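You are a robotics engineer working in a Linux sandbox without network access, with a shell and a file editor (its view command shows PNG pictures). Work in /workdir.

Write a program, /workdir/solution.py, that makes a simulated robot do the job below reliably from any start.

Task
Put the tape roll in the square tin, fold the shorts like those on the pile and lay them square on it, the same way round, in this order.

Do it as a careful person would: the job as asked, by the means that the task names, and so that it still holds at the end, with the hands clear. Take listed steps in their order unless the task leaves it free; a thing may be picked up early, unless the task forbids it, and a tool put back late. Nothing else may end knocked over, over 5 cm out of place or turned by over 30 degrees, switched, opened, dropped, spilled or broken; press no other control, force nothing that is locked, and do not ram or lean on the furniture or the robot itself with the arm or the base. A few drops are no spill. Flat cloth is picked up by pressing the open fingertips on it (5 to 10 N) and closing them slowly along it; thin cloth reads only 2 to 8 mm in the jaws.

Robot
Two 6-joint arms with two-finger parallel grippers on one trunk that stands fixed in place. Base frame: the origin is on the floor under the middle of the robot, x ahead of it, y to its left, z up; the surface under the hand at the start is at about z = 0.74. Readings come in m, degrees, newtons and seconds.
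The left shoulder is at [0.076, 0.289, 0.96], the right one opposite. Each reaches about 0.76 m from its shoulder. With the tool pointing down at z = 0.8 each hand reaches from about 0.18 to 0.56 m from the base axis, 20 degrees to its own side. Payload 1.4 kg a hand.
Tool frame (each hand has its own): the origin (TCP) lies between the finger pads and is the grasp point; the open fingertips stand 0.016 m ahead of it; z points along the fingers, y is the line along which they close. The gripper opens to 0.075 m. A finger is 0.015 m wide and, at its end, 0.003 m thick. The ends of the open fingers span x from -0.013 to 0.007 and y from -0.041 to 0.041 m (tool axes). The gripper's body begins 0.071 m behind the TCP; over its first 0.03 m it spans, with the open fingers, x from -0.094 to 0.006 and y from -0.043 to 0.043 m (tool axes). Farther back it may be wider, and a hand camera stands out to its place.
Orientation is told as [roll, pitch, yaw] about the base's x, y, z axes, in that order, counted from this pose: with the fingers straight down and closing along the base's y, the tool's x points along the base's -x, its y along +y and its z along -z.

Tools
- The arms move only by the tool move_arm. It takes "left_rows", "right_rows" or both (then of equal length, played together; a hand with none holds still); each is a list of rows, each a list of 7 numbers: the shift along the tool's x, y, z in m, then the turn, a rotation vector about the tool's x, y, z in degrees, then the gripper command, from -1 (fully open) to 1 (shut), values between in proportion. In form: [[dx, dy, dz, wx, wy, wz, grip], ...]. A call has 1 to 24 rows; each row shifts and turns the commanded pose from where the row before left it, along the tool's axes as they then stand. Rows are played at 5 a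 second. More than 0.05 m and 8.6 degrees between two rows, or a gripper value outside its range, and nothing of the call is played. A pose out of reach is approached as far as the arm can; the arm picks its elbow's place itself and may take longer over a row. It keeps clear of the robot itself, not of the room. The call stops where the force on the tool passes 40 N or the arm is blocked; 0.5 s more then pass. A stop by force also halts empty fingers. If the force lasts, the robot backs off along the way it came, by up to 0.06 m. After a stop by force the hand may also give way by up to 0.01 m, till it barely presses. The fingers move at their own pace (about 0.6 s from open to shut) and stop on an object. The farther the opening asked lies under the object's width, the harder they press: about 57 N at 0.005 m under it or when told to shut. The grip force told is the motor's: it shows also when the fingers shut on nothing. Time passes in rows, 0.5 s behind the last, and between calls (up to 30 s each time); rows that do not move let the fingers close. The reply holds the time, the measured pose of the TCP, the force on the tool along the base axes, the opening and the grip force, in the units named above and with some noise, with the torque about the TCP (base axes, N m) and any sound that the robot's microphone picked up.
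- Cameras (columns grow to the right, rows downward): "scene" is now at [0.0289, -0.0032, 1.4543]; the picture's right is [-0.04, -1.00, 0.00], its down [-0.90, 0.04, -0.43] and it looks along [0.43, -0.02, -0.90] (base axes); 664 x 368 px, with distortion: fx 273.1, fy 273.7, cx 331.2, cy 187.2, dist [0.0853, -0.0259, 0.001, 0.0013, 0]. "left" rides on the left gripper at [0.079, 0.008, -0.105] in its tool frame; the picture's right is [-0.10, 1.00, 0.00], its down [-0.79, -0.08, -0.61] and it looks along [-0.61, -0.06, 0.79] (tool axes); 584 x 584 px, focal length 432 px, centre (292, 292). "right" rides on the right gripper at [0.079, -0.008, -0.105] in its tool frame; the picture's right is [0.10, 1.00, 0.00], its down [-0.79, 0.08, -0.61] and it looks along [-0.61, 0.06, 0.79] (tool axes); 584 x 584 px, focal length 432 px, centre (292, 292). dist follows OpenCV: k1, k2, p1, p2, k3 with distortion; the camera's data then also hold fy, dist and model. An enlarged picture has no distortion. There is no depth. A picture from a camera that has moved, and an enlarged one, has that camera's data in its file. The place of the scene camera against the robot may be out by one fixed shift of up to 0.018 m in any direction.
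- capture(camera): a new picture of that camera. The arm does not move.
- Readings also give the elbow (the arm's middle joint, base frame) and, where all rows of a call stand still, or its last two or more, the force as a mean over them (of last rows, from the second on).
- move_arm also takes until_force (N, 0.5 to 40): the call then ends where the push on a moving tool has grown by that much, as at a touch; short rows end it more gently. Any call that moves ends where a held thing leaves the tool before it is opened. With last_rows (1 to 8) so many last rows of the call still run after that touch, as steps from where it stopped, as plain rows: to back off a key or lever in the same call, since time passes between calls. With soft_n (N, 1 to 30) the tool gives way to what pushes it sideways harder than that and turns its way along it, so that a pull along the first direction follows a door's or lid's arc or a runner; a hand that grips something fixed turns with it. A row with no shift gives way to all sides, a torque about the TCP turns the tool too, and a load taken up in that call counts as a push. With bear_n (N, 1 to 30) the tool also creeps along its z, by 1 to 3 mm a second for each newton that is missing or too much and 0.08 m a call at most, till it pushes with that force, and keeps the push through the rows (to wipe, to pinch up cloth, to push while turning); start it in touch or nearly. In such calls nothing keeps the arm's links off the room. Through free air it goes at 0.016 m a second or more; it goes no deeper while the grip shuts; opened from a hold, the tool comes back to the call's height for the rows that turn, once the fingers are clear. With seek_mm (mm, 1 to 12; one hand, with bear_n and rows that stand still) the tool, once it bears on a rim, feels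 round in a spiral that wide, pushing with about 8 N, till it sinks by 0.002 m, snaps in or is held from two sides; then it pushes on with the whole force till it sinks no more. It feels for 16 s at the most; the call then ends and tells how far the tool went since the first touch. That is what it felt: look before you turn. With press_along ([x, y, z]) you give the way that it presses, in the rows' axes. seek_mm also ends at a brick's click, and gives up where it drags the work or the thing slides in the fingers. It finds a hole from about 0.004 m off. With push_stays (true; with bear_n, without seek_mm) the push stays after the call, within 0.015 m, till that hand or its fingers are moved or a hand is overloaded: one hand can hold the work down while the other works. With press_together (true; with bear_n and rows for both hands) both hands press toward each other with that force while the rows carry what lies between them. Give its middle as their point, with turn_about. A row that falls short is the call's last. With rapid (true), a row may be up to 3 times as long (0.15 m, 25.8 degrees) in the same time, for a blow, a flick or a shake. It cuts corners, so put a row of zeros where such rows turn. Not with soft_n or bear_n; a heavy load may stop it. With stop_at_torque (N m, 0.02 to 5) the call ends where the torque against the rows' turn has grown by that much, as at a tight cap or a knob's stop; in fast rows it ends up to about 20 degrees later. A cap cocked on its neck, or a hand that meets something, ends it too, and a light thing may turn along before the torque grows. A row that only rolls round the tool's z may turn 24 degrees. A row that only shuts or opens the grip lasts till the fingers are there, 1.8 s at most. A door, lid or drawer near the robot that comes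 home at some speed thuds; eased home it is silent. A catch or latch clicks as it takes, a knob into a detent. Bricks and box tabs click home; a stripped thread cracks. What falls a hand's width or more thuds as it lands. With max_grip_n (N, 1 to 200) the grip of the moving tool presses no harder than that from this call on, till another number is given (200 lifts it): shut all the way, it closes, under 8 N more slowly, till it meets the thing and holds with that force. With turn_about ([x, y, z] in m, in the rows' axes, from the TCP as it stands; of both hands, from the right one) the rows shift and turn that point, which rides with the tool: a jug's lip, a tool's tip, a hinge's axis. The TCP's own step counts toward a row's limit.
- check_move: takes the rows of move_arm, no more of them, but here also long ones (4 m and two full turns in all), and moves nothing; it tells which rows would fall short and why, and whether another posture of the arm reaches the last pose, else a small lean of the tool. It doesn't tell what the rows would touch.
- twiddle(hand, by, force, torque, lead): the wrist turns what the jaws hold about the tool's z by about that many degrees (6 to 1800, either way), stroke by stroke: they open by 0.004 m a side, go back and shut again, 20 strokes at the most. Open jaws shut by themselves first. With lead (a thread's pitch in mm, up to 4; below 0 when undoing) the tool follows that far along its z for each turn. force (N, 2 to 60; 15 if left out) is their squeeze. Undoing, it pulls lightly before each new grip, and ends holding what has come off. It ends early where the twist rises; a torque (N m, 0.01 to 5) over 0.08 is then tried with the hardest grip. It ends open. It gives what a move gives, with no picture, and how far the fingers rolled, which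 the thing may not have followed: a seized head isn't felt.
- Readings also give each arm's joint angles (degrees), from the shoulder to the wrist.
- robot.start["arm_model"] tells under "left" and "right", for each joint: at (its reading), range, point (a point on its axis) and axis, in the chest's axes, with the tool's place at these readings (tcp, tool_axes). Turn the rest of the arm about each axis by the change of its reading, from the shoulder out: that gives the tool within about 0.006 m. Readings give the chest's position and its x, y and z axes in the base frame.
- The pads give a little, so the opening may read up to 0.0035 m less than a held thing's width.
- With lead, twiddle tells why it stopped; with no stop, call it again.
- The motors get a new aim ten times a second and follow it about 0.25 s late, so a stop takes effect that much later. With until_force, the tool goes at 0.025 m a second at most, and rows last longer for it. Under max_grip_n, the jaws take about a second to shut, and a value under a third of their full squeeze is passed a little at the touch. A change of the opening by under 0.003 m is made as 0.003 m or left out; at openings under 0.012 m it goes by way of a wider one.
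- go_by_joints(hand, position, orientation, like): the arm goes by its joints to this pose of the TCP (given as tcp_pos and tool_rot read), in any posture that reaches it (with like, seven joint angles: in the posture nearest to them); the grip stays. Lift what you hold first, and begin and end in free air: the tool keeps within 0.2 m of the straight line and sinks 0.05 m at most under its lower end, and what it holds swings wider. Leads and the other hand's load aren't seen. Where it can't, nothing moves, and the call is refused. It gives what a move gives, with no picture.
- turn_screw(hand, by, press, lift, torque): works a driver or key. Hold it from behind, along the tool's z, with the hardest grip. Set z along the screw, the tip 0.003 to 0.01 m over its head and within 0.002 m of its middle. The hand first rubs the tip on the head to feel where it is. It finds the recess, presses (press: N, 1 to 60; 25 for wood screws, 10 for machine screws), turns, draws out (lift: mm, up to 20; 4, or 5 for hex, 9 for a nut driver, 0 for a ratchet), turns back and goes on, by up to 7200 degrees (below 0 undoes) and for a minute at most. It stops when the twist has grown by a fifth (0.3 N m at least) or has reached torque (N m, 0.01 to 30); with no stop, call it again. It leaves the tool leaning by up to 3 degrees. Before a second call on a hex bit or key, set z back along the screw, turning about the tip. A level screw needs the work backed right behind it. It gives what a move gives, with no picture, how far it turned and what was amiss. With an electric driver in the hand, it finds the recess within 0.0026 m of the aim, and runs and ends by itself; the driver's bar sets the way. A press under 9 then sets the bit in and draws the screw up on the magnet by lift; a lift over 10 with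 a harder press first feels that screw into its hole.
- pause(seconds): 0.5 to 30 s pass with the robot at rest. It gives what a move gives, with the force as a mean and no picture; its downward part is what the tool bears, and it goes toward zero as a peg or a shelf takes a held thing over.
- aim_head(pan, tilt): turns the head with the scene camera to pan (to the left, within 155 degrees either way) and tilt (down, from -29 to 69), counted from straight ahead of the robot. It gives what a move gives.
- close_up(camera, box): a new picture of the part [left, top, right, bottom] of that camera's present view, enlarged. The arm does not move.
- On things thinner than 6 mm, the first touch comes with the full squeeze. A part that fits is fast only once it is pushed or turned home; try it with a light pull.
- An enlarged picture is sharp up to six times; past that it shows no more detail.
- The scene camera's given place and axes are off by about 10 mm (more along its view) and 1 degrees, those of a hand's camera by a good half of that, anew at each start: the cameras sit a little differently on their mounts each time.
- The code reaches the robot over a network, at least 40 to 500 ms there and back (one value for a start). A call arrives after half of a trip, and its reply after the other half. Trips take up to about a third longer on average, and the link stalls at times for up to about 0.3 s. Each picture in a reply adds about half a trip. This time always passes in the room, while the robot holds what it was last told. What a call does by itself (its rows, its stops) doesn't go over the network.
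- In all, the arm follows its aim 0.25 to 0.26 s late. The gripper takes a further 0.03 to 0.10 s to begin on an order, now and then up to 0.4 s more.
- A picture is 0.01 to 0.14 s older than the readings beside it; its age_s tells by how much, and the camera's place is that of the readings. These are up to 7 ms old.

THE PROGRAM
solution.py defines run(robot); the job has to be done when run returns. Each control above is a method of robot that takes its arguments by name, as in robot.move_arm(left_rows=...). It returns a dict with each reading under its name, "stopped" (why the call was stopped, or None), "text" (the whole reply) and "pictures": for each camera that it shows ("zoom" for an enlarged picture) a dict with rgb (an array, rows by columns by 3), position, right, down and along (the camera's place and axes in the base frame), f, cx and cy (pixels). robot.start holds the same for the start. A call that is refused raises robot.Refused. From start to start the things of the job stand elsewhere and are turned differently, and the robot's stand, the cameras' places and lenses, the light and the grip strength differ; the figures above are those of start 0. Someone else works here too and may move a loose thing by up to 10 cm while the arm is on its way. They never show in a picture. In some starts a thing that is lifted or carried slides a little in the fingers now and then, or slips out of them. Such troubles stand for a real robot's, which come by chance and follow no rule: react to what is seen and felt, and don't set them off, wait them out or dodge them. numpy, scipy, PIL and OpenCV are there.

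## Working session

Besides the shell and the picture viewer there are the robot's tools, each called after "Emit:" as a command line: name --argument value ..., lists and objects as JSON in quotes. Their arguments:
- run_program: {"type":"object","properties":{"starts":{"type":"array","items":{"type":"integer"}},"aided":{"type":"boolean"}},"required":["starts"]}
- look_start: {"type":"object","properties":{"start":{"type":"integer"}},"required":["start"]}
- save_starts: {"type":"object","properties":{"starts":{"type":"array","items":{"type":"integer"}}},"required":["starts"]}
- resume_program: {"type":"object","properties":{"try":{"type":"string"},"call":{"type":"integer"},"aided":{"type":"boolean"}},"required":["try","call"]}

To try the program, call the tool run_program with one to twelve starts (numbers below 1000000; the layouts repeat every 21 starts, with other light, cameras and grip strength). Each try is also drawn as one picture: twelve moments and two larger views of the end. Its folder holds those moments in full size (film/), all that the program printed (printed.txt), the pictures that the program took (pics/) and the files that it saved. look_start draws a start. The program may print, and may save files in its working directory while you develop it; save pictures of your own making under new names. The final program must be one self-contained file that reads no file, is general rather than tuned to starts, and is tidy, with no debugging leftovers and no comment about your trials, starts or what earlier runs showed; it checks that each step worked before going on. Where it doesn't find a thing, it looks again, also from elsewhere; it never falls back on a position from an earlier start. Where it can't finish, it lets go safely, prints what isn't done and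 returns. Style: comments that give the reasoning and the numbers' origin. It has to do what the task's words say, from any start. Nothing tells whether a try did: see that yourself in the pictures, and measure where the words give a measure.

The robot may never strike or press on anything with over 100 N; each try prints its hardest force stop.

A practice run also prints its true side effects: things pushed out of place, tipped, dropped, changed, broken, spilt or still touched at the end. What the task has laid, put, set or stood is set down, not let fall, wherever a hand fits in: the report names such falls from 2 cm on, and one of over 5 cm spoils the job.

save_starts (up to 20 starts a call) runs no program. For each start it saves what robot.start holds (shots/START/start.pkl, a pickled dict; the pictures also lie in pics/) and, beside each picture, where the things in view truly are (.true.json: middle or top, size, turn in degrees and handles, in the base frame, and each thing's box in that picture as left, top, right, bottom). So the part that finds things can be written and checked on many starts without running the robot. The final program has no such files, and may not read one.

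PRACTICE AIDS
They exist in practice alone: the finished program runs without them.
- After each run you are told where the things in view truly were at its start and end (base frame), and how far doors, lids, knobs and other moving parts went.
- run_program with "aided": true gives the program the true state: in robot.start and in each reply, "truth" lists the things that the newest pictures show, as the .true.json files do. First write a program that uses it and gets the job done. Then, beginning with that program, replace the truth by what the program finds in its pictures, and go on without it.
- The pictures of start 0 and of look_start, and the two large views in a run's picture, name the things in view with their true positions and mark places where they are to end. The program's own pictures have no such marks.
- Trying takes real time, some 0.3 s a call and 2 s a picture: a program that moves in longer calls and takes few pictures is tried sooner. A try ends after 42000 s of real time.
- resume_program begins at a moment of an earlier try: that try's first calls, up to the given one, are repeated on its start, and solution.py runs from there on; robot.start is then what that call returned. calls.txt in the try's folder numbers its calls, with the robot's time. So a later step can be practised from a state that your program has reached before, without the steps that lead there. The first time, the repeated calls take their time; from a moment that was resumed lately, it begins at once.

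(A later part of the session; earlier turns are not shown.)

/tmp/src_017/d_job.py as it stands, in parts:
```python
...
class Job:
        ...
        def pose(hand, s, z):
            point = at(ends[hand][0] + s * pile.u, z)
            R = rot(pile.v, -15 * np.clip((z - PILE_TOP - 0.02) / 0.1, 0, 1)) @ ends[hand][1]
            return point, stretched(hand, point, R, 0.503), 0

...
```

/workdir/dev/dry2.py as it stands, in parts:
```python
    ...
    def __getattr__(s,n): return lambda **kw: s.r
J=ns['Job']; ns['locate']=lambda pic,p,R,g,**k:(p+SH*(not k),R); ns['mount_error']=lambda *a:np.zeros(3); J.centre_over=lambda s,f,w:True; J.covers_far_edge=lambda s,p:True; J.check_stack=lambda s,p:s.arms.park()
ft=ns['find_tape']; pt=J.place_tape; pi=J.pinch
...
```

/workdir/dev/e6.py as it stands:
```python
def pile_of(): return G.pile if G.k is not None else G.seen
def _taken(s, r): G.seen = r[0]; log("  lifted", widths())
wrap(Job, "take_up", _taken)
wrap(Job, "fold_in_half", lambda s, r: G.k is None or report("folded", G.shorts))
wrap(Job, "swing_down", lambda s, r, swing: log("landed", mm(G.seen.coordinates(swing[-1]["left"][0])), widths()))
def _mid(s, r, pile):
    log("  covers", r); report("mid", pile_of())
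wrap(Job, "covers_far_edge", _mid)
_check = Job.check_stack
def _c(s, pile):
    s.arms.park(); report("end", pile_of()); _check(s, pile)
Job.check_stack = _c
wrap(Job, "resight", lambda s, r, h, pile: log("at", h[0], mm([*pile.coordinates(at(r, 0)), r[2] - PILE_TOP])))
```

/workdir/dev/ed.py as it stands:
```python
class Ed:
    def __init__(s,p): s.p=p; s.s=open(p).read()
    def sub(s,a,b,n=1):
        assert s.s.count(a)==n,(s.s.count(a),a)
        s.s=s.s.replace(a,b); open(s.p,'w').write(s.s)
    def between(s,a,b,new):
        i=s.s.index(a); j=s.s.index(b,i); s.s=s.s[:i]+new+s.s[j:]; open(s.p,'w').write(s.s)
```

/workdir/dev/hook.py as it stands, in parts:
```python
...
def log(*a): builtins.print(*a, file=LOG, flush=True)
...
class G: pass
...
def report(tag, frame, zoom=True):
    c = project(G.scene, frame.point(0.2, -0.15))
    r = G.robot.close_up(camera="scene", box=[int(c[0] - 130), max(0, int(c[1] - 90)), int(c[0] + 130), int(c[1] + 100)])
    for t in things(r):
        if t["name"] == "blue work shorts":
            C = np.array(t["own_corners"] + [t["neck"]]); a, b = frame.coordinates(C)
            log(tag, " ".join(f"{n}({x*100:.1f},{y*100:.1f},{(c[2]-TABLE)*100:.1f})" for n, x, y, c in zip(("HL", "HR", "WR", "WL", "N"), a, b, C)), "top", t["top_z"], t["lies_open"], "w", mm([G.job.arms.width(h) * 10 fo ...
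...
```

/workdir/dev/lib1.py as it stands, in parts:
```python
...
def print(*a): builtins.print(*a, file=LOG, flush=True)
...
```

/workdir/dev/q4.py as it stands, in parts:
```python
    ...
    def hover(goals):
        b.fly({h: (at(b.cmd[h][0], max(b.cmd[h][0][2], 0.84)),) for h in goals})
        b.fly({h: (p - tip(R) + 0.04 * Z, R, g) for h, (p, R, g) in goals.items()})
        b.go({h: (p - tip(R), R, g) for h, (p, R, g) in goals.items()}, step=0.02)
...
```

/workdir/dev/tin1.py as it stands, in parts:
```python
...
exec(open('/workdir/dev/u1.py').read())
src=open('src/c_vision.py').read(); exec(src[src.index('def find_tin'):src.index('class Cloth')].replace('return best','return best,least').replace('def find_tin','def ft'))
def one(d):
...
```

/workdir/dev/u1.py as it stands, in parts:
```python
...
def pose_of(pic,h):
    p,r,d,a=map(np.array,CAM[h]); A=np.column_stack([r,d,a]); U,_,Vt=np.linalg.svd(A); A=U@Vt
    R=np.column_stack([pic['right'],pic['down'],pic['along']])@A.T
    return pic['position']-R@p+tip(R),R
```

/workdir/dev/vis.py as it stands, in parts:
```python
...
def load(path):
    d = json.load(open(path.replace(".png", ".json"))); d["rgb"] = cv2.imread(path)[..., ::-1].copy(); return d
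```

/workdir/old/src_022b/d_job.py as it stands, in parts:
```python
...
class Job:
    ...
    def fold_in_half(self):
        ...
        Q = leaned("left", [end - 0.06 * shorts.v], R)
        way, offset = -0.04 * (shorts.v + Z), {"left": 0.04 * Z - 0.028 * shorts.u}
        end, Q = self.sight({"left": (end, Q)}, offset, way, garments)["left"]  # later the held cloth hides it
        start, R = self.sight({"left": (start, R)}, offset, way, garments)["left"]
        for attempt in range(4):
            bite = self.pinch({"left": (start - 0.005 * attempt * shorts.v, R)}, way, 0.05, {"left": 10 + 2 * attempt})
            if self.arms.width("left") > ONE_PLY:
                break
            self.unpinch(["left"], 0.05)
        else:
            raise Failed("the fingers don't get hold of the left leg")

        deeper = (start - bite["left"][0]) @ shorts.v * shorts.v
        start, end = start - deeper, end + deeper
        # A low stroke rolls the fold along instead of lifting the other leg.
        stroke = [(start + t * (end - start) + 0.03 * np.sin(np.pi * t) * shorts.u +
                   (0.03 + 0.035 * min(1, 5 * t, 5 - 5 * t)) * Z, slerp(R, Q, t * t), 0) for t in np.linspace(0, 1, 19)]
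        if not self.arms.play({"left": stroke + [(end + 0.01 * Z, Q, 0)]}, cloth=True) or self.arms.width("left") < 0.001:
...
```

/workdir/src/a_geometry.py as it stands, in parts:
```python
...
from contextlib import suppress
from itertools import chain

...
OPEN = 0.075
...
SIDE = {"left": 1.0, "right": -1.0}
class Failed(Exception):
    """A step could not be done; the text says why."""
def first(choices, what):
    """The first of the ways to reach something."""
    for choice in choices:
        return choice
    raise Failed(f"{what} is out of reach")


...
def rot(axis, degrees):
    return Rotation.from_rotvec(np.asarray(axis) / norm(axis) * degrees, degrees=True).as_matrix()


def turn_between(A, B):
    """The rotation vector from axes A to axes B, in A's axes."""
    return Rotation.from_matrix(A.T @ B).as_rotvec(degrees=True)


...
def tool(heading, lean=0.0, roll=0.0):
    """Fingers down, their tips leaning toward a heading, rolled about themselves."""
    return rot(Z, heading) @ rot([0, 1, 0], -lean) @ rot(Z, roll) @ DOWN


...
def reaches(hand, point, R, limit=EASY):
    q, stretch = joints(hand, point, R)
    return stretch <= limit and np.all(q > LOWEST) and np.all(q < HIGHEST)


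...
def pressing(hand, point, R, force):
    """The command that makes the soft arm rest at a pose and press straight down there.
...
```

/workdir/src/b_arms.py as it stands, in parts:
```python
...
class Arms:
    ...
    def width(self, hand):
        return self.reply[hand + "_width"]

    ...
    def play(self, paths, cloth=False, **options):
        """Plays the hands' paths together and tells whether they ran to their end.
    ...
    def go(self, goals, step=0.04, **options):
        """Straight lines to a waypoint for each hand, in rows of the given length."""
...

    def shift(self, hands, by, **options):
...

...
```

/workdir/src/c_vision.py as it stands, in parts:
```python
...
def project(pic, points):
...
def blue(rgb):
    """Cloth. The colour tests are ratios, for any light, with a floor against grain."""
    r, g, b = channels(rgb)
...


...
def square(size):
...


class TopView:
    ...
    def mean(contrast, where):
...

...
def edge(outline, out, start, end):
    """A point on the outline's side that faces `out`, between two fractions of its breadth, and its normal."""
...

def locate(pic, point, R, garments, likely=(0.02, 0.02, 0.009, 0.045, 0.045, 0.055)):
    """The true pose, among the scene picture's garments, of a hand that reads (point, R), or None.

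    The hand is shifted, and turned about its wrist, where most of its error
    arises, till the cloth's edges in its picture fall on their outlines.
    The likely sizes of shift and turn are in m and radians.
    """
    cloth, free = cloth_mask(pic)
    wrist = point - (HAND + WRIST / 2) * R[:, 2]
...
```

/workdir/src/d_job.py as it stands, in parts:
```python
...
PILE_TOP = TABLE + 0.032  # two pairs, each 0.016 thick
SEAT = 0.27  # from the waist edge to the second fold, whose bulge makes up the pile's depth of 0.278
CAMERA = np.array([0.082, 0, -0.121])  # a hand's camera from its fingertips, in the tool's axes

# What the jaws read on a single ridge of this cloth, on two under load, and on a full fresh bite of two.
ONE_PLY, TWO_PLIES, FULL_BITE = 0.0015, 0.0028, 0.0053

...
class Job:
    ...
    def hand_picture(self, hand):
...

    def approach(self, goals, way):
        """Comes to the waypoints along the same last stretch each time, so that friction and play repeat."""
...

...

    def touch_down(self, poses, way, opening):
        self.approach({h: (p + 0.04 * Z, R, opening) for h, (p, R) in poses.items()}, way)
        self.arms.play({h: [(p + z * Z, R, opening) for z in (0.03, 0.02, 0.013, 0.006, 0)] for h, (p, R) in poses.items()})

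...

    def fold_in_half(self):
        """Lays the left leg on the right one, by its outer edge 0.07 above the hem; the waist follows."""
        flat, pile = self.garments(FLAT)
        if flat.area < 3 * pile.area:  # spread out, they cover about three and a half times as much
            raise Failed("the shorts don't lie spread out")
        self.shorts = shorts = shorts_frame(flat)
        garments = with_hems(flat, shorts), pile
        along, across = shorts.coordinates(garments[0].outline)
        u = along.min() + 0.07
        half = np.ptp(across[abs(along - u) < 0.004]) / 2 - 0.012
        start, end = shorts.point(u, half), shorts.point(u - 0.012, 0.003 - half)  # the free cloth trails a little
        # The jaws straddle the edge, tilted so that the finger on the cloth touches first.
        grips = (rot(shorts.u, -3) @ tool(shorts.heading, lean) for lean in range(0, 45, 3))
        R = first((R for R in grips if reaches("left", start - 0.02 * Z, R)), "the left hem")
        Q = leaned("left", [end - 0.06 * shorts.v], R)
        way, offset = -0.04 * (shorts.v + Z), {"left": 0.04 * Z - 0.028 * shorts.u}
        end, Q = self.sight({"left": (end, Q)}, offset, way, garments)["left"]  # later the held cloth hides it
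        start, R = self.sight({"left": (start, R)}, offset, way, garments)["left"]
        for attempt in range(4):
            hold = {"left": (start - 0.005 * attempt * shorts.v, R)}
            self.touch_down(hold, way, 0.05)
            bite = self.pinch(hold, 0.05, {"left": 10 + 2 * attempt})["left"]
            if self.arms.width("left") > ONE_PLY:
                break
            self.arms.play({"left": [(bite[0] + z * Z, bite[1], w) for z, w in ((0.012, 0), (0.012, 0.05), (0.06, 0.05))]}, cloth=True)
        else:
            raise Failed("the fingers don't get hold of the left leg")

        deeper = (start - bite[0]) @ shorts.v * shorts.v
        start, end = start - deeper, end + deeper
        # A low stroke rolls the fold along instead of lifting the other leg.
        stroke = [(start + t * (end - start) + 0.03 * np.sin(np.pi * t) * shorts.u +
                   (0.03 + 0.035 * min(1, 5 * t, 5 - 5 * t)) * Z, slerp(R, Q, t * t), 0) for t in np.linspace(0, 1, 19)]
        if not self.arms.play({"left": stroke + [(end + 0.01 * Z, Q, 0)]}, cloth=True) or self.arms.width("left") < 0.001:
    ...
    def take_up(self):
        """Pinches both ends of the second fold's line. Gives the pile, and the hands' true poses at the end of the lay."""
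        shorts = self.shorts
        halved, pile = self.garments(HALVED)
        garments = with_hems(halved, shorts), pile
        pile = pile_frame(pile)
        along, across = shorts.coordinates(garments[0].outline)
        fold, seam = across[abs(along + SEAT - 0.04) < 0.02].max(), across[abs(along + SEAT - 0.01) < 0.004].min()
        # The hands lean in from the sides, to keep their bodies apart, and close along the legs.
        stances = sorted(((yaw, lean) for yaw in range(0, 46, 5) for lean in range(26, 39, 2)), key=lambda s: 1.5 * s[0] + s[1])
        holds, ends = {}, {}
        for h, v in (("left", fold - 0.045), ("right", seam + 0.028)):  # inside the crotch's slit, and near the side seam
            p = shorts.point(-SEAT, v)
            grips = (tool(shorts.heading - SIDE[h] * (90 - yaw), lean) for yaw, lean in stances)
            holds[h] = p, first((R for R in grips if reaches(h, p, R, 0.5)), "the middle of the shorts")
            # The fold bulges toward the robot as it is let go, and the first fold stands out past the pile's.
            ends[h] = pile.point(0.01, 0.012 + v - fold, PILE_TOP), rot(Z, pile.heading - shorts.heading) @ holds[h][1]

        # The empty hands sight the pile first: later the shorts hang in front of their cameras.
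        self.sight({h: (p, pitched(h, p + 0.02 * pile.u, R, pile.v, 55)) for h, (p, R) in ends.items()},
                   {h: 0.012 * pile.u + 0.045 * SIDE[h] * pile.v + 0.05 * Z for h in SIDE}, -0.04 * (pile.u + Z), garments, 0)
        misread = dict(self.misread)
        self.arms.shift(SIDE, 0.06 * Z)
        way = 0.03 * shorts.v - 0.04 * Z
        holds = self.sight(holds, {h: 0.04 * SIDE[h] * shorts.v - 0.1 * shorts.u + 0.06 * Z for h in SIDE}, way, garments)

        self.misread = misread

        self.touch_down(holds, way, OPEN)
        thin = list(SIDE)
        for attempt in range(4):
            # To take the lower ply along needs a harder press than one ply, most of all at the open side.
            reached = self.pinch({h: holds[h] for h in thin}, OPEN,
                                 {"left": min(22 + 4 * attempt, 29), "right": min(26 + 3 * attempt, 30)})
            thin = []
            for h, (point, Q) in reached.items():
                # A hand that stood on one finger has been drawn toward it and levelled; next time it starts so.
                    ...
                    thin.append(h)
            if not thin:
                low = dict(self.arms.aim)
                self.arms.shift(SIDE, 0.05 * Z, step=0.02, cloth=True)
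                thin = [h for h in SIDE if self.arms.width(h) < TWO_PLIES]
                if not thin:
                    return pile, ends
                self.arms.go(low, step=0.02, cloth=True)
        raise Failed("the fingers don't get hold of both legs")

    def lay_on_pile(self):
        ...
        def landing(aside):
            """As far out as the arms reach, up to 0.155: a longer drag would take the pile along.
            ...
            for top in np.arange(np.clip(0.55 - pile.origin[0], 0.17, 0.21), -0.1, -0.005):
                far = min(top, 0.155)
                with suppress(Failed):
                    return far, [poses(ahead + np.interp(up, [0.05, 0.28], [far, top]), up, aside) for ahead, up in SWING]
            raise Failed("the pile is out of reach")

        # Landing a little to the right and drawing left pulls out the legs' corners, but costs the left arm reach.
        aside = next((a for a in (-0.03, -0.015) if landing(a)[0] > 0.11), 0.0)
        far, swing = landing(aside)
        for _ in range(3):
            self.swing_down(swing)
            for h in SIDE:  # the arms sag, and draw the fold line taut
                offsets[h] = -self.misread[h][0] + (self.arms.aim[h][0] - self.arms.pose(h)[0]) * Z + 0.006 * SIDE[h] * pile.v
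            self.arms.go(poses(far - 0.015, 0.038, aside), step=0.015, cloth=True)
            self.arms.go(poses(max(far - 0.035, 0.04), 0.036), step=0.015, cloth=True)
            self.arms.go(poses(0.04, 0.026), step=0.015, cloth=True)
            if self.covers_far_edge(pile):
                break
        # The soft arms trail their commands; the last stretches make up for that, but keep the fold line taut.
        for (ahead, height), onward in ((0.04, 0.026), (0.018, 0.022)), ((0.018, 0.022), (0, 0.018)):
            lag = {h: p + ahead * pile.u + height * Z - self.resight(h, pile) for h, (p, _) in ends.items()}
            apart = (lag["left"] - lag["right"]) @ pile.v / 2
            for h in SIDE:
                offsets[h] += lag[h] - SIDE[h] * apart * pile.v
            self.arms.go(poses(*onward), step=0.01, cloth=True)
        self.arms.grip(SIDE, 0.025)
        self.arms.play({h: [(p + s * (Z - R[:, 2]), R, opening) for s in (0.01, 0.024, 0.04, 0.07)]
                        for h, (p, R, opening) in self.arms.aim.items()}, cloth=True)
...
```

View /workdir/m0.png

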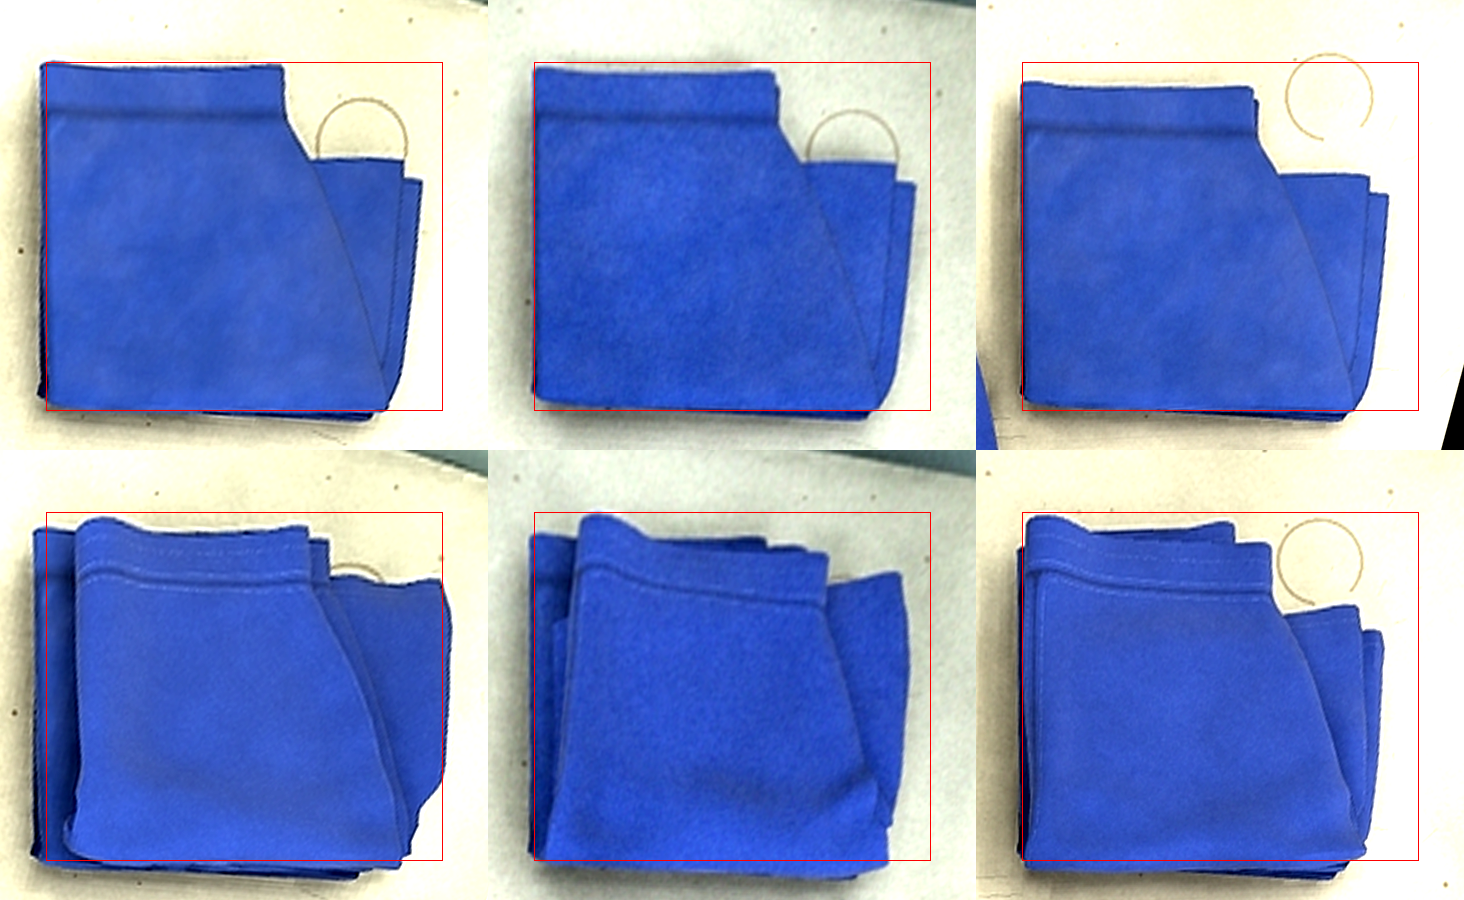

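```bash
cd /workdir && cp -r src old/src_023 && python - <<'EOF'
exec(open('dev/ed.py').read())
e=Ed('src/c_vision.py')
e.sub('''def locate(pic,''','''def notch(pic, point):
    """By how many pixels the edge of lifted cloth is drawn in toward the fingertips.

    A ply that the jaws have missed hangs below them with a straight edge.
    """
    column, row = project(pic, point).astype(int)
    patches = cv2.connectedComponents(cv2.morphologyEx(cv2.medianBlur(blue(pic["rgb"]), 7), cv2.MORPH_CLOSE, square(11)))[1]
    held = np.isin(patches, patches[row:row + 40]) & (patches > 0)
    held[row] = True
    top = held.argmax(axis=0)
    return top[column - 35:column + 35].max() - top[[column - 130, column + 130]].mean()


def locate(pic,''')
e=Ed('src/d_job.py')
e.between('    def touch_down','    def fold_in_half','''    def hover(self, poses, way, opening):
        self.approach({h: (p + 0.04 * Z, R, opening) for h, (p, R) in poses.items()}, way)
        self.arms.shift(poses, -0.027 * Z, step=0.01)

    def pinch(self, poses, opening, forces, slide=0.0):
        """Presses the open fingertips on the cloth, shuts them slowly, and gives the poses that the hands came to.

        The hands shift by `slide` as the jaws shut.
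        """
        stages = [(press, opening) for press in (0, 0.1, 0.25, 0.5, 0.75, 1, 1, 1)]
        stages += [(1, w) for w in (*np.linspace(opening, 0.013, 15)[1:], 0.006, 0)]
        self.arms.play({h: [(*pressing(h, p + (1 - w / opening) * slide, R, press * forces[h]), w) for press, w in stages]
                        for h, (p, R) in poses.items()}, cloth=True)
        self.rest.update({h: (p + slide + 0.03 * Z, R) for h, (p, R) in poses.items()})
        reached = {h: self.arms.pose(h) for h in poses}
        self.arms.play({h: [(*pose, 0)] for h, pose in reached.items()}, cloth=True)  # ends the press
        return reached

    def unpinch(self, hands, opening):
        """Lets go of a ridge without dragging it, and stays astride it."""
        poses = {h: self.arms.pose(h) for h in hands}
        self.arms.play({h: [(p + z * Z, R, w) for z, w in ((0.005, 0), (0.014, 0), (0.014, 0.02), (0.014, opening))]
                        for h, (p, R) in poses.items()}, cloth=True)

''')
e.sub('self.touch_down(hold, way, 0.05)','self.hover(hold, way, 0.05)')
e.sub('''            self.arms.play({"left": [(bite[0] + z * Z, bite[1], w) for z, w in ((0.012, 0), (0.012, 0.05), (0.06, 0.05))]}, cloth=True)
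''','''            self.unpinch(["left"], 0.05)
''')
e.sub('shorts.point(u - 0.012, 0.003 - half)','shorts.point(u - 0.01, 0.007 - half)')
e.between('''        fold, seam = across''','''        # The hands lean in''','''        fold, seam = across[abs(along + 0.23) < 0.02].max(), across[abs(along + 0.26) < 0.004].min()
''')
e.between('''        for h, v in (("left", fold''','''        # The empty hands''','''        for h, v in (("left", fold - 0.045), ("right", seam + 0.028)):  # inside the crotch's slit, and near the side seam
            p = shorts.point(-SEAT[h] - OPEN / 2, v)
            grips = (tool(shorts.heading - SIDE[h] * (90 - yaw), lean) for yaw, lean in stances)
            holds[h] = p, first((R for R in grips if reaches(h, p, R) and reaches(h, p + slide, R, 0.5)), "the middle of the shorts")
            # The first fold stands up as the shorts hang, and so is aimed a little past the pile's.
            ends[h] = pile.point(0.258 - SEAT[h], 0.017 + v - fold, PILE_TOP), rot(Z, pile.heading - shorts.heading) @ holds[h][1]

''')
e.sub('''        holds, ends = {}, {}
''','''        # The upper leg slides on the lower one under a moving finger. The far finger stays put, to keep the waist flush.
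        slide = OPEN / 2 * shorts.u
        holds, ends = {}, {}
''')
e.sub('''SEAT = 0.27  # from the waist edge to the second fold, whose bulge makes up the pile's depth of 0.278
''','''# From the waist edge to the fingertips; the cloth in the jaws makes up the pile's depth of 0.278.
# The slant swings the legs outward, by as much as they draw in while they hang.
SEAT = {"left": 0.243, "right": 0.253}
''')
e.between('''        self.touch_down(holds, way, OPEN)''','''        raise Failed("the fingers don't get hold of both legs")''','''        self.hover(holds, way, OPEN)
        opening, thin = OPEN, list(SIDE)
        for _ in range(4):
            # To take the lower leg along needs a harder press than one ply, most of all at the open side.
            reached = self.pinch({h: holds[h] for h in thin}, opening, {"left": 22, "right": 26}, slide)
            for h, (point, Q) in reached.items():
                # A hand that stood on one finger has been drawn toward it and levelled; next time it starts so.
                p, R = holds[h]
                holds[h] = p + (point - p) @ shorts.u * shorts.u, rot(shorts.v, 1.3 * (R @ turn_between(R, Q)) @ shorts.v) @ R
            low = dict(self.arms.aim)
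            self.arms.shift(SIDE, 0.05 * Z, step=0.02, cloth=True)
            # On the left the crotch seam carries the lower leg along; on the right only the jaws do.
            thin = [h for h in SIDE if self.arms.width(h) < TWO_PLIES or
                    h == "right" and notch(self.hand_picture(h), self.arms.pose(h)[0]) < 40]
            if not thin:
                return pile, ends
            self.arms.go(low, step=0.02, cloth=True)
            # A narrow second bite on the ridge brings the lower leg in, and leaves that much less of the seat free.
            opening, slide = 0.045, 0.0
            self.unpinch(thin, opening)
            ends.update({h: (ends[h][0] + 0.012 * pile.u, ends[h][1]) for h in thin})
''')
e.sub('''# What the jaws read on a single ridge of this cloth, on two under load, and on a full fresh bite of two.
ONE_PLY, TWO_PLIES, FULL_BITE = 0.0015, 0.0028, 0.0053''','''ONE_PLY, TWO_PLIES = 0.0015, 0.0028  # the least that the jaws read on a ridge of this cloth, and on two''')
e.sub("0.04 * SIDE[h] * shorts.v - 0.1 * shorts.u + 0.06 * Z","0.04 * SIDE[h] * shorts.v - 0.085 * shorts.u + 0.06 * Z")
e.sub('''self.arms.go(poses(max(far - 0.035, 0.04), 0.036), step=0.015, cloth=True)
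            self.arms.go(poses(0.04, 0.026), step''','''self.arms.go(poses(max(far - 0.035, 0.05), 0.036), step=0.015, cloth=True)
            self.arms.go(poses(0.05, 0.026), step''')
e.sub("((0.04, 0.026), (0.018, 0.022)), ((0.018, 0.022), (0, 0.018))","((0.05, 0.026), (0.02, 0.022)), ((0.02, 0.022), (0, 0.018))")
e=Ed('dev/e6.py')
e.s+='''_notch = notch
def notch(*a):
    r = _notch(*a); log("notch", r); G.k is None or report("up", G.shorts); return r
'''
e.sub('_notch = notch','_notch = notch')
EOF
cat > dev/n1.py <<'EOF'
exec(open('/workdir/dev/u1.py').read())
for d in sorted(glob.glob('runs/02[4-7]_*')):
    print(d,[(f[-9:-4],notch(load(f),pose_of(load(f),f.split('_')[-1][:-4])[0])) for f in sorted(glob.glob(d+'/pics/*_[lr]*.png'))])
EOF
python dev/n1.py; python dev/build.py && sed -i "s/^J=ns\['Job'\];/J=ns['Job']; ns['notch']=lambda *a:99;/" dev/dry2.py && python dev/dry2.py "0,0,0" | tr '\n' '|'; python dev/dry2.py "(-0.025,0,0)" 0 6 12 15 19 | tr '\n' '|'
```

```text
runs/024_start148 [('_left', np.float64(4.0)), ('right', np.float64(9.0)), ('_left', np.float64(56.0)), ('right', np.float64(14.0))]
runs/025_start164 [('_left', np.float64(24.0)), ('right', np.float64(23.5)), ('_left', np.float64(95.5)), ('right', np.float64(91.0))]
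runs/026_start163 [('_left', np.float64(26.0)), ('right', np.float64(22.0)), ('_left', np.float64(88.5)), ('right', np.float64(86.5))]
runs/027_start161 [('_left', np.float64(-4.5)), ('right', np.float64(37.5)), ('_left', np.float64(46.0)), ('right', np.float64(81.5))]
0 t 107 calls 50 0  |1 t 108 calls 50 0  |2 t 109 calls 50 0  |3 t 109 calls 50 0  |4 t 107 calls 50 0  |5 t 106 calls 49 0  |6 t 106 calls 50 0  |7 t 106 calls 50 0  |8 t 106 calls 50 0  |9 t 109 calls 50 0  |10 t 108 calls 50 0  |11 t 107 calls 50 0  |12 t 105 calls 50 0  |13 t 109 calls 50 0  |14 t 107 calls 50 0  |15 t 109 calls 50 0  |16 t 108 calls 50 0  |17 t 109 calls 50 0  |18 t 106 calls 50 0  |19 t 105 calls 50 0  |0 t 117 calls 58 0  |6 t 115 calls 58 0  |Not done: fold the shorts across and lay them square on the pile. Reason: the pile is out of reach|12 t 112 calls 57 0  |15 t 119 calls 58 0  |19 t 115 calls 58 0  |
```

```bash
cd /workdir && python - <<'EOF'
exec(open('dev/ed.py').read())
e=Ed('src/d_job.py')
e.sub('''self.arms.go(poses(max(far - 0.035, 0.05), 0.036), step=0.015, cloth=True)
            self.arms.go(poses(0.05, 0.026), step''','''self.arms.go(poses(max(far - 0.035, short), 0.036), step=0.015, cloth=True)
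            self.arms.go(poses(short, 0.026), step''')
e.sub("((0.05, 0.026), (0.02, 0.022)), ((0.02, 0.022), (0, 0.018))","pairwise([(short, 0.026), (0.4 * short, 0.022), (0, 0.018)])")
e.sub('''        far, swing = landing(aside)
''','''        far, swing = landing(aside)
        short = min(0.05, far - 0.015)
''')
e=Ed('src/a_geometry.py'); e.sub('import chain','import chain, pairwise')
EOF
python dev/build.py; python dev/dry2.py "(-0.025,0,0)" 12; python dev/build.py e6
```

```text
12 t 114 calls 58 0  
```

Emit:
run_program --starts '[147,148,149,150,152,153,155,158,160,162,164,165]' --aided true

```text
start 147: the program ran to its end; ended at 150 s after 96 calls; force stops 0; side effects: none; picture: runs/029_start147/film.png
truly, at the start (base frame, m): tape roll middle [0.384, -0.188, 0.749], turned -75.0 degrees; tin top [0.383, -0.368, 0.744], turned -93.0 degrees; blue work shorts middle [0.534, 0.186, 0.743], its own corners (two of the hem, then the upper outer ends) [[0.312, 0.514, 0.747], [0.281, -0.119, 0.746], [0.765, -0.025, 0.747], [0.784, 0.368, 0.751]], the middle of its top edge [0.776, 0.174, 0.742], 100% lying open; square tin middle [0.383, -0.368, 0.755], turned -93.0 degrees; folded work shorts middle [0.675, -0.322, 0.764], turned -88.0 degrees; folded work shorts middle [0.669, -0.332, 0.748], turned -90.0 degrees
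truly, at the end (base frame, m): tape roll middle [0.383, -0.368, 0.753], turned -143.0 degrees; tin top [0.383, -0.368, 0.744], turned -93.0 degrees; blue work shorts middle [0.65, -0.296, 0.783], its own corners (two of the hem, then the upper outer ends) [[0.698, -0.434, 0.774], [0.743, -0.477, 0.768], [0.812, -0.323, 0.777], [0.797, -0.324, 0.793]], the middle of its top edge [0.775, -0.134, 0.784], 32% lying open; square tin middle [0.383, -0.368, 0.755], turned -93.0 degrees

start 148: the program ran to its end; ended at 141 s after 98 calls; force stops 0; side effects: none; picture: runs/029_start148/film.png
truly, at the start (base frame, m): tape roll middle [0.308, -0.116, 0.749], turned 5.0 degrees; tin top [0.36, -0.309, 0.744], turned -92.0 degrees; blue work shorts middle [0.507, 0.245, 0.743], its own corners (two of the hem, then the upper outer ends) [[0.283, 0.572, 0.747], [0.255, -0.061, 0.746], [0.74, 0.036, 0.747], [0.756, 0.429, 0.751]], the middle of its top edge [0.749, 0.234, 0.742], 100% lying open; square tin middle [0.36, -0.309, 0.755], turned -92.0 degrees; folded work shorts middle [0.621, -0.23, 0.764], turned -90.0 degrees; folded work shorts middle [0.614, -0.242, 0.748], turned -93.0 degrees
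truly, at the end (base frame, m): tape roll middle [0.359, -0.318, 0.753], turned -6.0 degrees; tin top [0.36, -0.309, 0.744], turned -92.0 degrees; blue work shorts middle [0.606, -0.203, 0.781], its own corners (two of the hem, then the upper outer ends) [[0.661, -0.373, 0.773], [0.677, -0.376, 0.789], [0.771, -0.256, 0.774], [0.754, -0.257, 0.788]], the middle of its top edge [0.759, -0.069, 0.795], 32% lying open; square tin middle [0.36, -0.309, 0.755], turned -92.0 degrees

start 149: the program ran to its end; ended at 147 s after 98 calls; force stops 0; side effects: none; picture: runs/029_start149/film.png
truly, at the start (base frame, m): tape roll middle [0.365, -0.108, 0.749], turned -81.0 degrees; tin top [0.263, -0.305, 0.744], turned -103.0 degrees; blue work shorts middle [0.507, 0.214, 0.743], its own corners (two of the hem, then the upper outer ends) [[0.345, 0.576, 0.747], [0.205, -0.043, 0.746], [0.699, -0.033, 0.747], [0.785, 0.351, 0.751]], the middle of its top edge [0.743, 0.161, 0.742], 100% lying open; square tin middle [0.263, -0.305, 0.755], turned -103.0 degrees; folded work shorts middle [0.55, -0.284, 0.764], turned -90.0 degrees; folded work shorts middle [0.546, -0.289, 0.748], turned -93.0 degrees
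truly, at the end (base frame, m): tape roll middle [0.261, -0.307, 0.753], turned -128.0 degrees; tin top [0.263, -0.305, 0.744], turned -103.0 degrees; blue work shorts middle [0.53, -0.262, 0.782], its own corners (two of the hem, then the upper outer ends) [[0.566, -0.427, 0.773], [0.591, -0.441, 0.781], [0.699, -0.321, 0.776], [0.679, -0.313, 0.791]], the middle of its top edge [0.691, -0.127, 0.788], 33% lying open; front end shield middle [0.24, -0.864, 0.754], turned -103.0 degrees; square tin middle [0.263, -0.305, 0.755], turned -103.0 degrees; blue fan middle [0.375, -0.856, 0.748], turned -103.0 degrees; wound fan stator middle [0.215, -0.975, 0.763], turned -103.0 degrees

start 150: the program ran to its end; ended at 165 s after 98 calls; force stops 0; side effects: none; picture: runs/029_start150/film.png
truly, at the start (base frame, m): tape roll middle [0.3, -0.24, 0.749], turned 80.0 degrees; tin top [0.298, -0.38, 0.744], turned -93.0 degrees; blue work shorts middle [0.451, 0.173, 0.743], its own corners (two of the hem, then the upper outer ends) [[0.231, 0.503, 0.747], [0.197, -0.131, 0.746], [0.682, -0.038, 0.747], [0.703, 0.354, 0.751]], the middle of its top edge [0.693, 0.16, 0.742], 100% lying open; square tin middle [0.298, -0.38, 0.755], turned -93.0 degrees; folded work shorts middle [0.597, -0.317, 0.764], turned -87.0 degrees; folded work shorts middle [0.592, -0.326, 0.748], turned -89.0 degrees
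truly, at the end (base frame, m): tape roll middle [0.292, -0.385, 0.753], turned 71.0 degrees; tin top [0.298, -0.38, 0.744], turned -93.0 degrees; blue work shorts middle [0.583, -0.302, 0.781], its own corners (two of the hem, then the upper outer ends) [[0.631, -0.455, 0.773], [0.642, -0.463, 0.794], [0.758, -0.362, 0.767], [0.742, -0.362, 0.788]], the middle of its top edge [0.755, -0.175, 0.794], 32% lying open; square tin middle [0.298, -0.38, 0.755], turned -93.0 degrees

start 152: the program ran to its end; ended at 138 s after 99 calls; force stops 0; side effects: none; picture: runs/029_start152/film.png
truly, at the start (base frame, m): tape roll middle [0.34, -0.171, 0.749], turned -3.0 degrees; tin top [0.303, -0.283, 0.744], turned -93.0 degrees; blue work shorts middle [0.451, 0.271, 0.743], its own corners (two of the hem, then the upper outer ends) [[0.228, 0.599, 0.747], [0.199, -0.035, 0.746], [0.683, 0.062, 0.747], [0.701, 0.454, 0.751]], the middle of its top edge [0.693, 0.26, 0.742], 100% lying open; square tin middle [0.303, -0.283, 0.755], turned -93.0 degrees; folded work shorts middle [0.58, -0.226, 0.764], turned -104.0 degrees; folded work shorts middle [0.576, -0.228, 0.748], turned -107.0 degrees
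truly, at the end (base frame, m): tape roll middle [0.305, -0.278, 0.753], turned -36.0 degrees; tin top [0.303, -0.283, 0.744], turned -93.0 degrees; blue work shorts middle [0.574, -0.196, 0.781], its own corners (two of the hem, then the upper outer ends) [[0.572, -0.359, 0.773], [0.575, -0.388, 0.776], [0.741, -0.282, 0.765], [0.707, -0.293, 0.787]], the middle of its top edge [0.764, -0.108, 0.799], 34% lying open; front end shield middle [0.378, -0.837, 0.754], turned -93.0 degrees; square tin middle [0.303, -0.283, 0.755], turned -93.0 degrees

start 153: the program ran to its end; ended at 158 s after 100 calls; force stops 0; side effects: none; picture: runs/029_start153/film.png
truly, at the start (base frame, m): tape roll middle [0.341, -0.273, 0.749], turned 86.0 degrees; tin top [0.435, -0.395, 0.744], turned -88.0 degrees; blue work shorts middle [0.534, 0.17, 0.743], its own corners (two of the hem, then the upper outer ends) [[0.283, 0.477, 0.747], [0.31, -0.157, 0.746], [0.784, -0.018, 0.747], [0.767, 0.375, 0.751]], the middle of its top edge [0.776, 0.18, 0.742], 100% lying open; square tin middle [0.435, -0.395, 0.755], turned -88.0 degrees; folded work shorts middle [0.683, -0.323, 0.764], turned -74.0 degrees; folded work shorts middle [0.68, -0.328, 0.748], turned -77.0 degrees
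truly, at the end (base frame, m): tape roll middle [0.44, -0.395, 0.753], turned 89.0 degrees; tin top [0.435, -0.395, 0.744], turned -88.0 degrees; blue work shorts middle [0.656, -0.291, 0.782], its own corners (two of the hem, then the upper outer ends) [[0.687, -0.457, 0.774], [0.704, -0.451, 0.782], [0.847, -0.275, 0.761], [0.834, -0.276, 0.784]], the middle of its top edge [0.774, -0.099, 0.773], 32% lying open; square tin middle [0.435, -0.395, 0.755], turned -88.0 degrees

start 155: the program ran to its end; ended at 167 s after 116 calls; force stops 0; side effects: none; picture: runs/029_start155/film.png
truly, at the start (base frame, m): tape roll middle [0.397, -0.055, 0.749], turned 12.0 degrees; blue work shorts middle [0.477, 0.333, 0.743], its own corners (two of the hem, then the upper outer ends) [[0.17, 0.584, 0.747], [0.322, -0.032, 0.746], [0.759, 0.198, 0.747], [0.665, 0.579, 0.751]], the middle of its top edge [0.712, 0.39, 0.742], 100% lying open; square tin middle [0.491, -0.241, 0.755], turned -76.0 degrees
truly, at the end (base frame, m): tape roll middle [0.493, -0.236, 0.753], turned -16.0 degrees; tin top [0.491, -0.241, 0.744], turned -76.0 degrees; blue work shorts middle [0.703, -0.073, 0.79], its own corners (two of the hem, then the upper outer ends) [[0.768, -0.239, 0.772], [0.788, -0.234, 0.786], [0.853, -0.098, 0.776], [0.82, -0.123, 0.789]], the middle of its top edge [0.822, 0.071, 0.791], 26% lying open

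start 158: the program ran to its end; ended at 186 s after 102 calls; force stops 0; side effects: none; picture: runs/029_start158/film.png
truly, at the start (base frame, m): tape roll middle [0.395, -0.055, 0.749], turned 36.0 degrees; tin top [0.382, -0.251, 0.744], turned -89.0 degrees; blue work shorts middle [0.493, 0.312, 0.743], its own corners (two of the hem, then the upper outer ends) [[0.248, 0.623, 0.747], [0.262, -0.011, 0.746], [0.739, 0.119, 0.747], [0.73, 0.511, 0.751]], the middle of its top edge [0.735, 0.317, 0.742], 100% lying open; square tin middle [0.382, -0.251, 0.755], turned -89.0 degrees; folded work shorts middle [0.623, -0.182, 0.764], turned -78.0 degrees
truly, at the end (base frame, m): tape roll middle [0.382, -0.251, 0.753], turned 32.0 degrees; tin top [0.382, -0.251, 0.744], turned -89.0 degrees; blue work shorts middle [0.6, -0.157, 0.78], its own corners (two of the hem, then the upper outer ends) [[0.67, -0.32, 0.773], [0.688, -0.321, 0.786], [0.785, -0.165, 0.771], [0.766, -0.18, 0.786]], the middle of its top edge [0.733, 0.008, 0.797], 33% lying open

start 160: the program ran to its end; ended at 375 s after 220 calls; force stops 0; side effects: none; picture: runs/029_start160/film.png
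truly, at the start (base frame, m): tape roll middle [0.353, -0.149, 0.749], turned -175.0 degrees; tin top [0.352, -0.365, 0.744], turned -85.0 degrees; blue work shorts middle [0.431, 0.203, 0.743], its own corners (two of the hem, then the upper outer ends) [[0.169, 0.501, 0.747], [0.219, -0.132, 0.746], [0.688, 0.024, 0.747], [0.656, 0.416, 0.751]], the middle of its top edge [0.672, 0.222, 0.742], 100% lying open; square tin middle [0.352, -0.365, 0.755], turned -85.0 degrees; folded work shorts middle [0.61, -0.281, 0.764], turned -69.0 degrees; folded work shorts middle [0.605, -0.285, 0.748], turned -72.0 degrees
truly, at the end (base frame, m): tape roll middle [0.351, -0.374, 0.753], turned 149.0 degrees; tin top [0.356, -0.367, 0.744], turned -86.0 degrees; blue work shorts middle [0.59, -0.259, 0.785], its own corners (two of the hem, then the upper outer ends) [[0.591, -0.403, 0.773], [0.695, -0.346, 0.774], [0.705, -0.303, 0.774], [0.691, -0.289, 0.775]], the middle of its top edge [0.634, -0.122, 0.776], 30% lying open; square tin middle [0.356, -0.367, 0.755], turned -86.0 degrees

start 162: the program ran to its end; ended at 150 s after 94 calls; force stops 0; side effects: none; picture: runs/029_start162/film.png
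truly, at the start (base frame, m): tape roll middle [0.337, -0.26, 0.749], turned 36.0 degrees; tin top [0.278, -0.398, 0.744], turned -103.0 degrees; blue work shorts middle [0.525, 0.119, 0.743], its own corners (two of the hem, then the upper outer ends) [[0.366, 0.482, 0.747], [0.221, -0.136, 0.746], [0.715, -0.129, 0.747], [0.804, 0.253, 0.751]], the middle of its top edge [0.761, 0.064, 0.742], 100% lying open; square tin middle [0.278, -0.398, 0.755], turned -103.0 degrees; folded work shorts middle [0.564, -0.389, 0.764], turned -85.0 degrees; folded work shorts middle [0.557, -0.39, 0.748], turned -88.0 degrees
truly, at the end (base frame, m): tape roll middle [0.279, -0.394, 0.753], turned -28.0 degrees; tin top [0.278, -0.398, 0.744], turned -103.0 degrees; blue work shorts middle [0.542, -0.372, 0.782], its own corners (two of the hem, then the upper outer ends) [[0.616, -0.526, 0.773], [0.646, -0.535, 0.776], [0.704, -0.413, 0.776], [0.687, -0.399, 0.789]], the middle of its top edge [0.673, -0.221, 0.79], 31% lying open; square tin middle [0.278, -0.398, 0.755], turned -103.0 degrees

start 164: the program ran to its end; ended at 148 s after 97 calls; force stops 0; side effects: none; picture: runs/029_start164/film.png
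truly, at the start (base frame, m): tape roll middle [0.328, -0.203, 0.749], turned -157.0 degrees; tin top [0.268, -0.323, 0.744], turned -99.0 degrees; blue work shorts middle [0.478, 0.21, 0.743], its own corners (two of the hem, then the upper outer ends) [[0.293, 0.561, 0.747], [0.193, -0.065, 0.746], [0.685, -0.024, 0.747], [0.747, 0.365, 0.751]], the middle of its top edge [0.717, 0.172, 0.742], 100% lying open; square tin middle [0.268, -0.323, 0.755], turned -99.0 degrees; folded work shorts middle [0.573, -0.285, 0.764], turned -89.0 degrees; folded work shorts middle [0.569, -0.292, 0.748], turned -92.0 degrees
truly, at the end (base frame, m): tape roll middle [0.274, -0.33, 0.753], turned -173.0 degrees; tin top [0.268, -0.323, 0.744], turned -99.0 degrees; blue work shorts middle [0.563, -0.269, 0.781], its own corners (two of the hem, then the upper outer ends) [[0.61, -0.416, 0.773], [0.624, -0.436, 0.792], [0.734, -0.326, 0.769], [0.714, -0.331, 0.786]], the middle of its top edge [0.728, -0.144, 0.796], 32% lying open; square tin middle [0.268, -0.323, 0.755], turned -99.0 degrees; front end shield middle [0.28, -0.882, 0.754], turned -99.0 degrees

start 165: the program ran to its end; ended at 140 s after 99 calls; force stops 0; side effects: none; picture: runs/029_start165/film.png
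truly, at the start (base frame, m): tape roll middle [0.376, -0.219, 0.749], turned -78.0 degrees; tin top [0.332, -0.359, 0.744], turned -91.0 degrees; blue work shorts middle [0.466, 0.198, 0.743], its own corners (two of the hem, then the upper outer ends) [[0.235, 0.52, 0.747], [0.222, -0.114, 0.746], [0.704, -0.005, 0.747], [0.711, 0.388, 0.751]], the middle of its top edge [0.708, 0.193, 0.742], 100% lying open; square tin middle [0.332, -0.359, 0.755], turned -91.0 degrees; folded work shorts middle [0.629, -0.282, 0.764], turned -83.0 degrees; folded work shorts middle [0.625, -0.29, 0.748], turned -85.0 degrees
truly, at the end (base frame, m): tape roll middle [0.332, -0.357, 0.753], turned -149.0 degrees; tin top [0.332, -0.359, 0.744], turned -91.0 degrees; blue work shorts middle [0.609, -0.255, 0.782], its own corners (two of the hem, then the upper outer ends) [[0.665, -0.39, 0.773], [0.686, -0.398, 0.773], [0.79, -0.267, 0.768], [0.769, -0.272, 0.788]], the middle of its top edge [0.735, -0.083, 0.787], 33% lying open; square tin middle [0.332, -0.359, 0.755], turned -91.0 degrees
```

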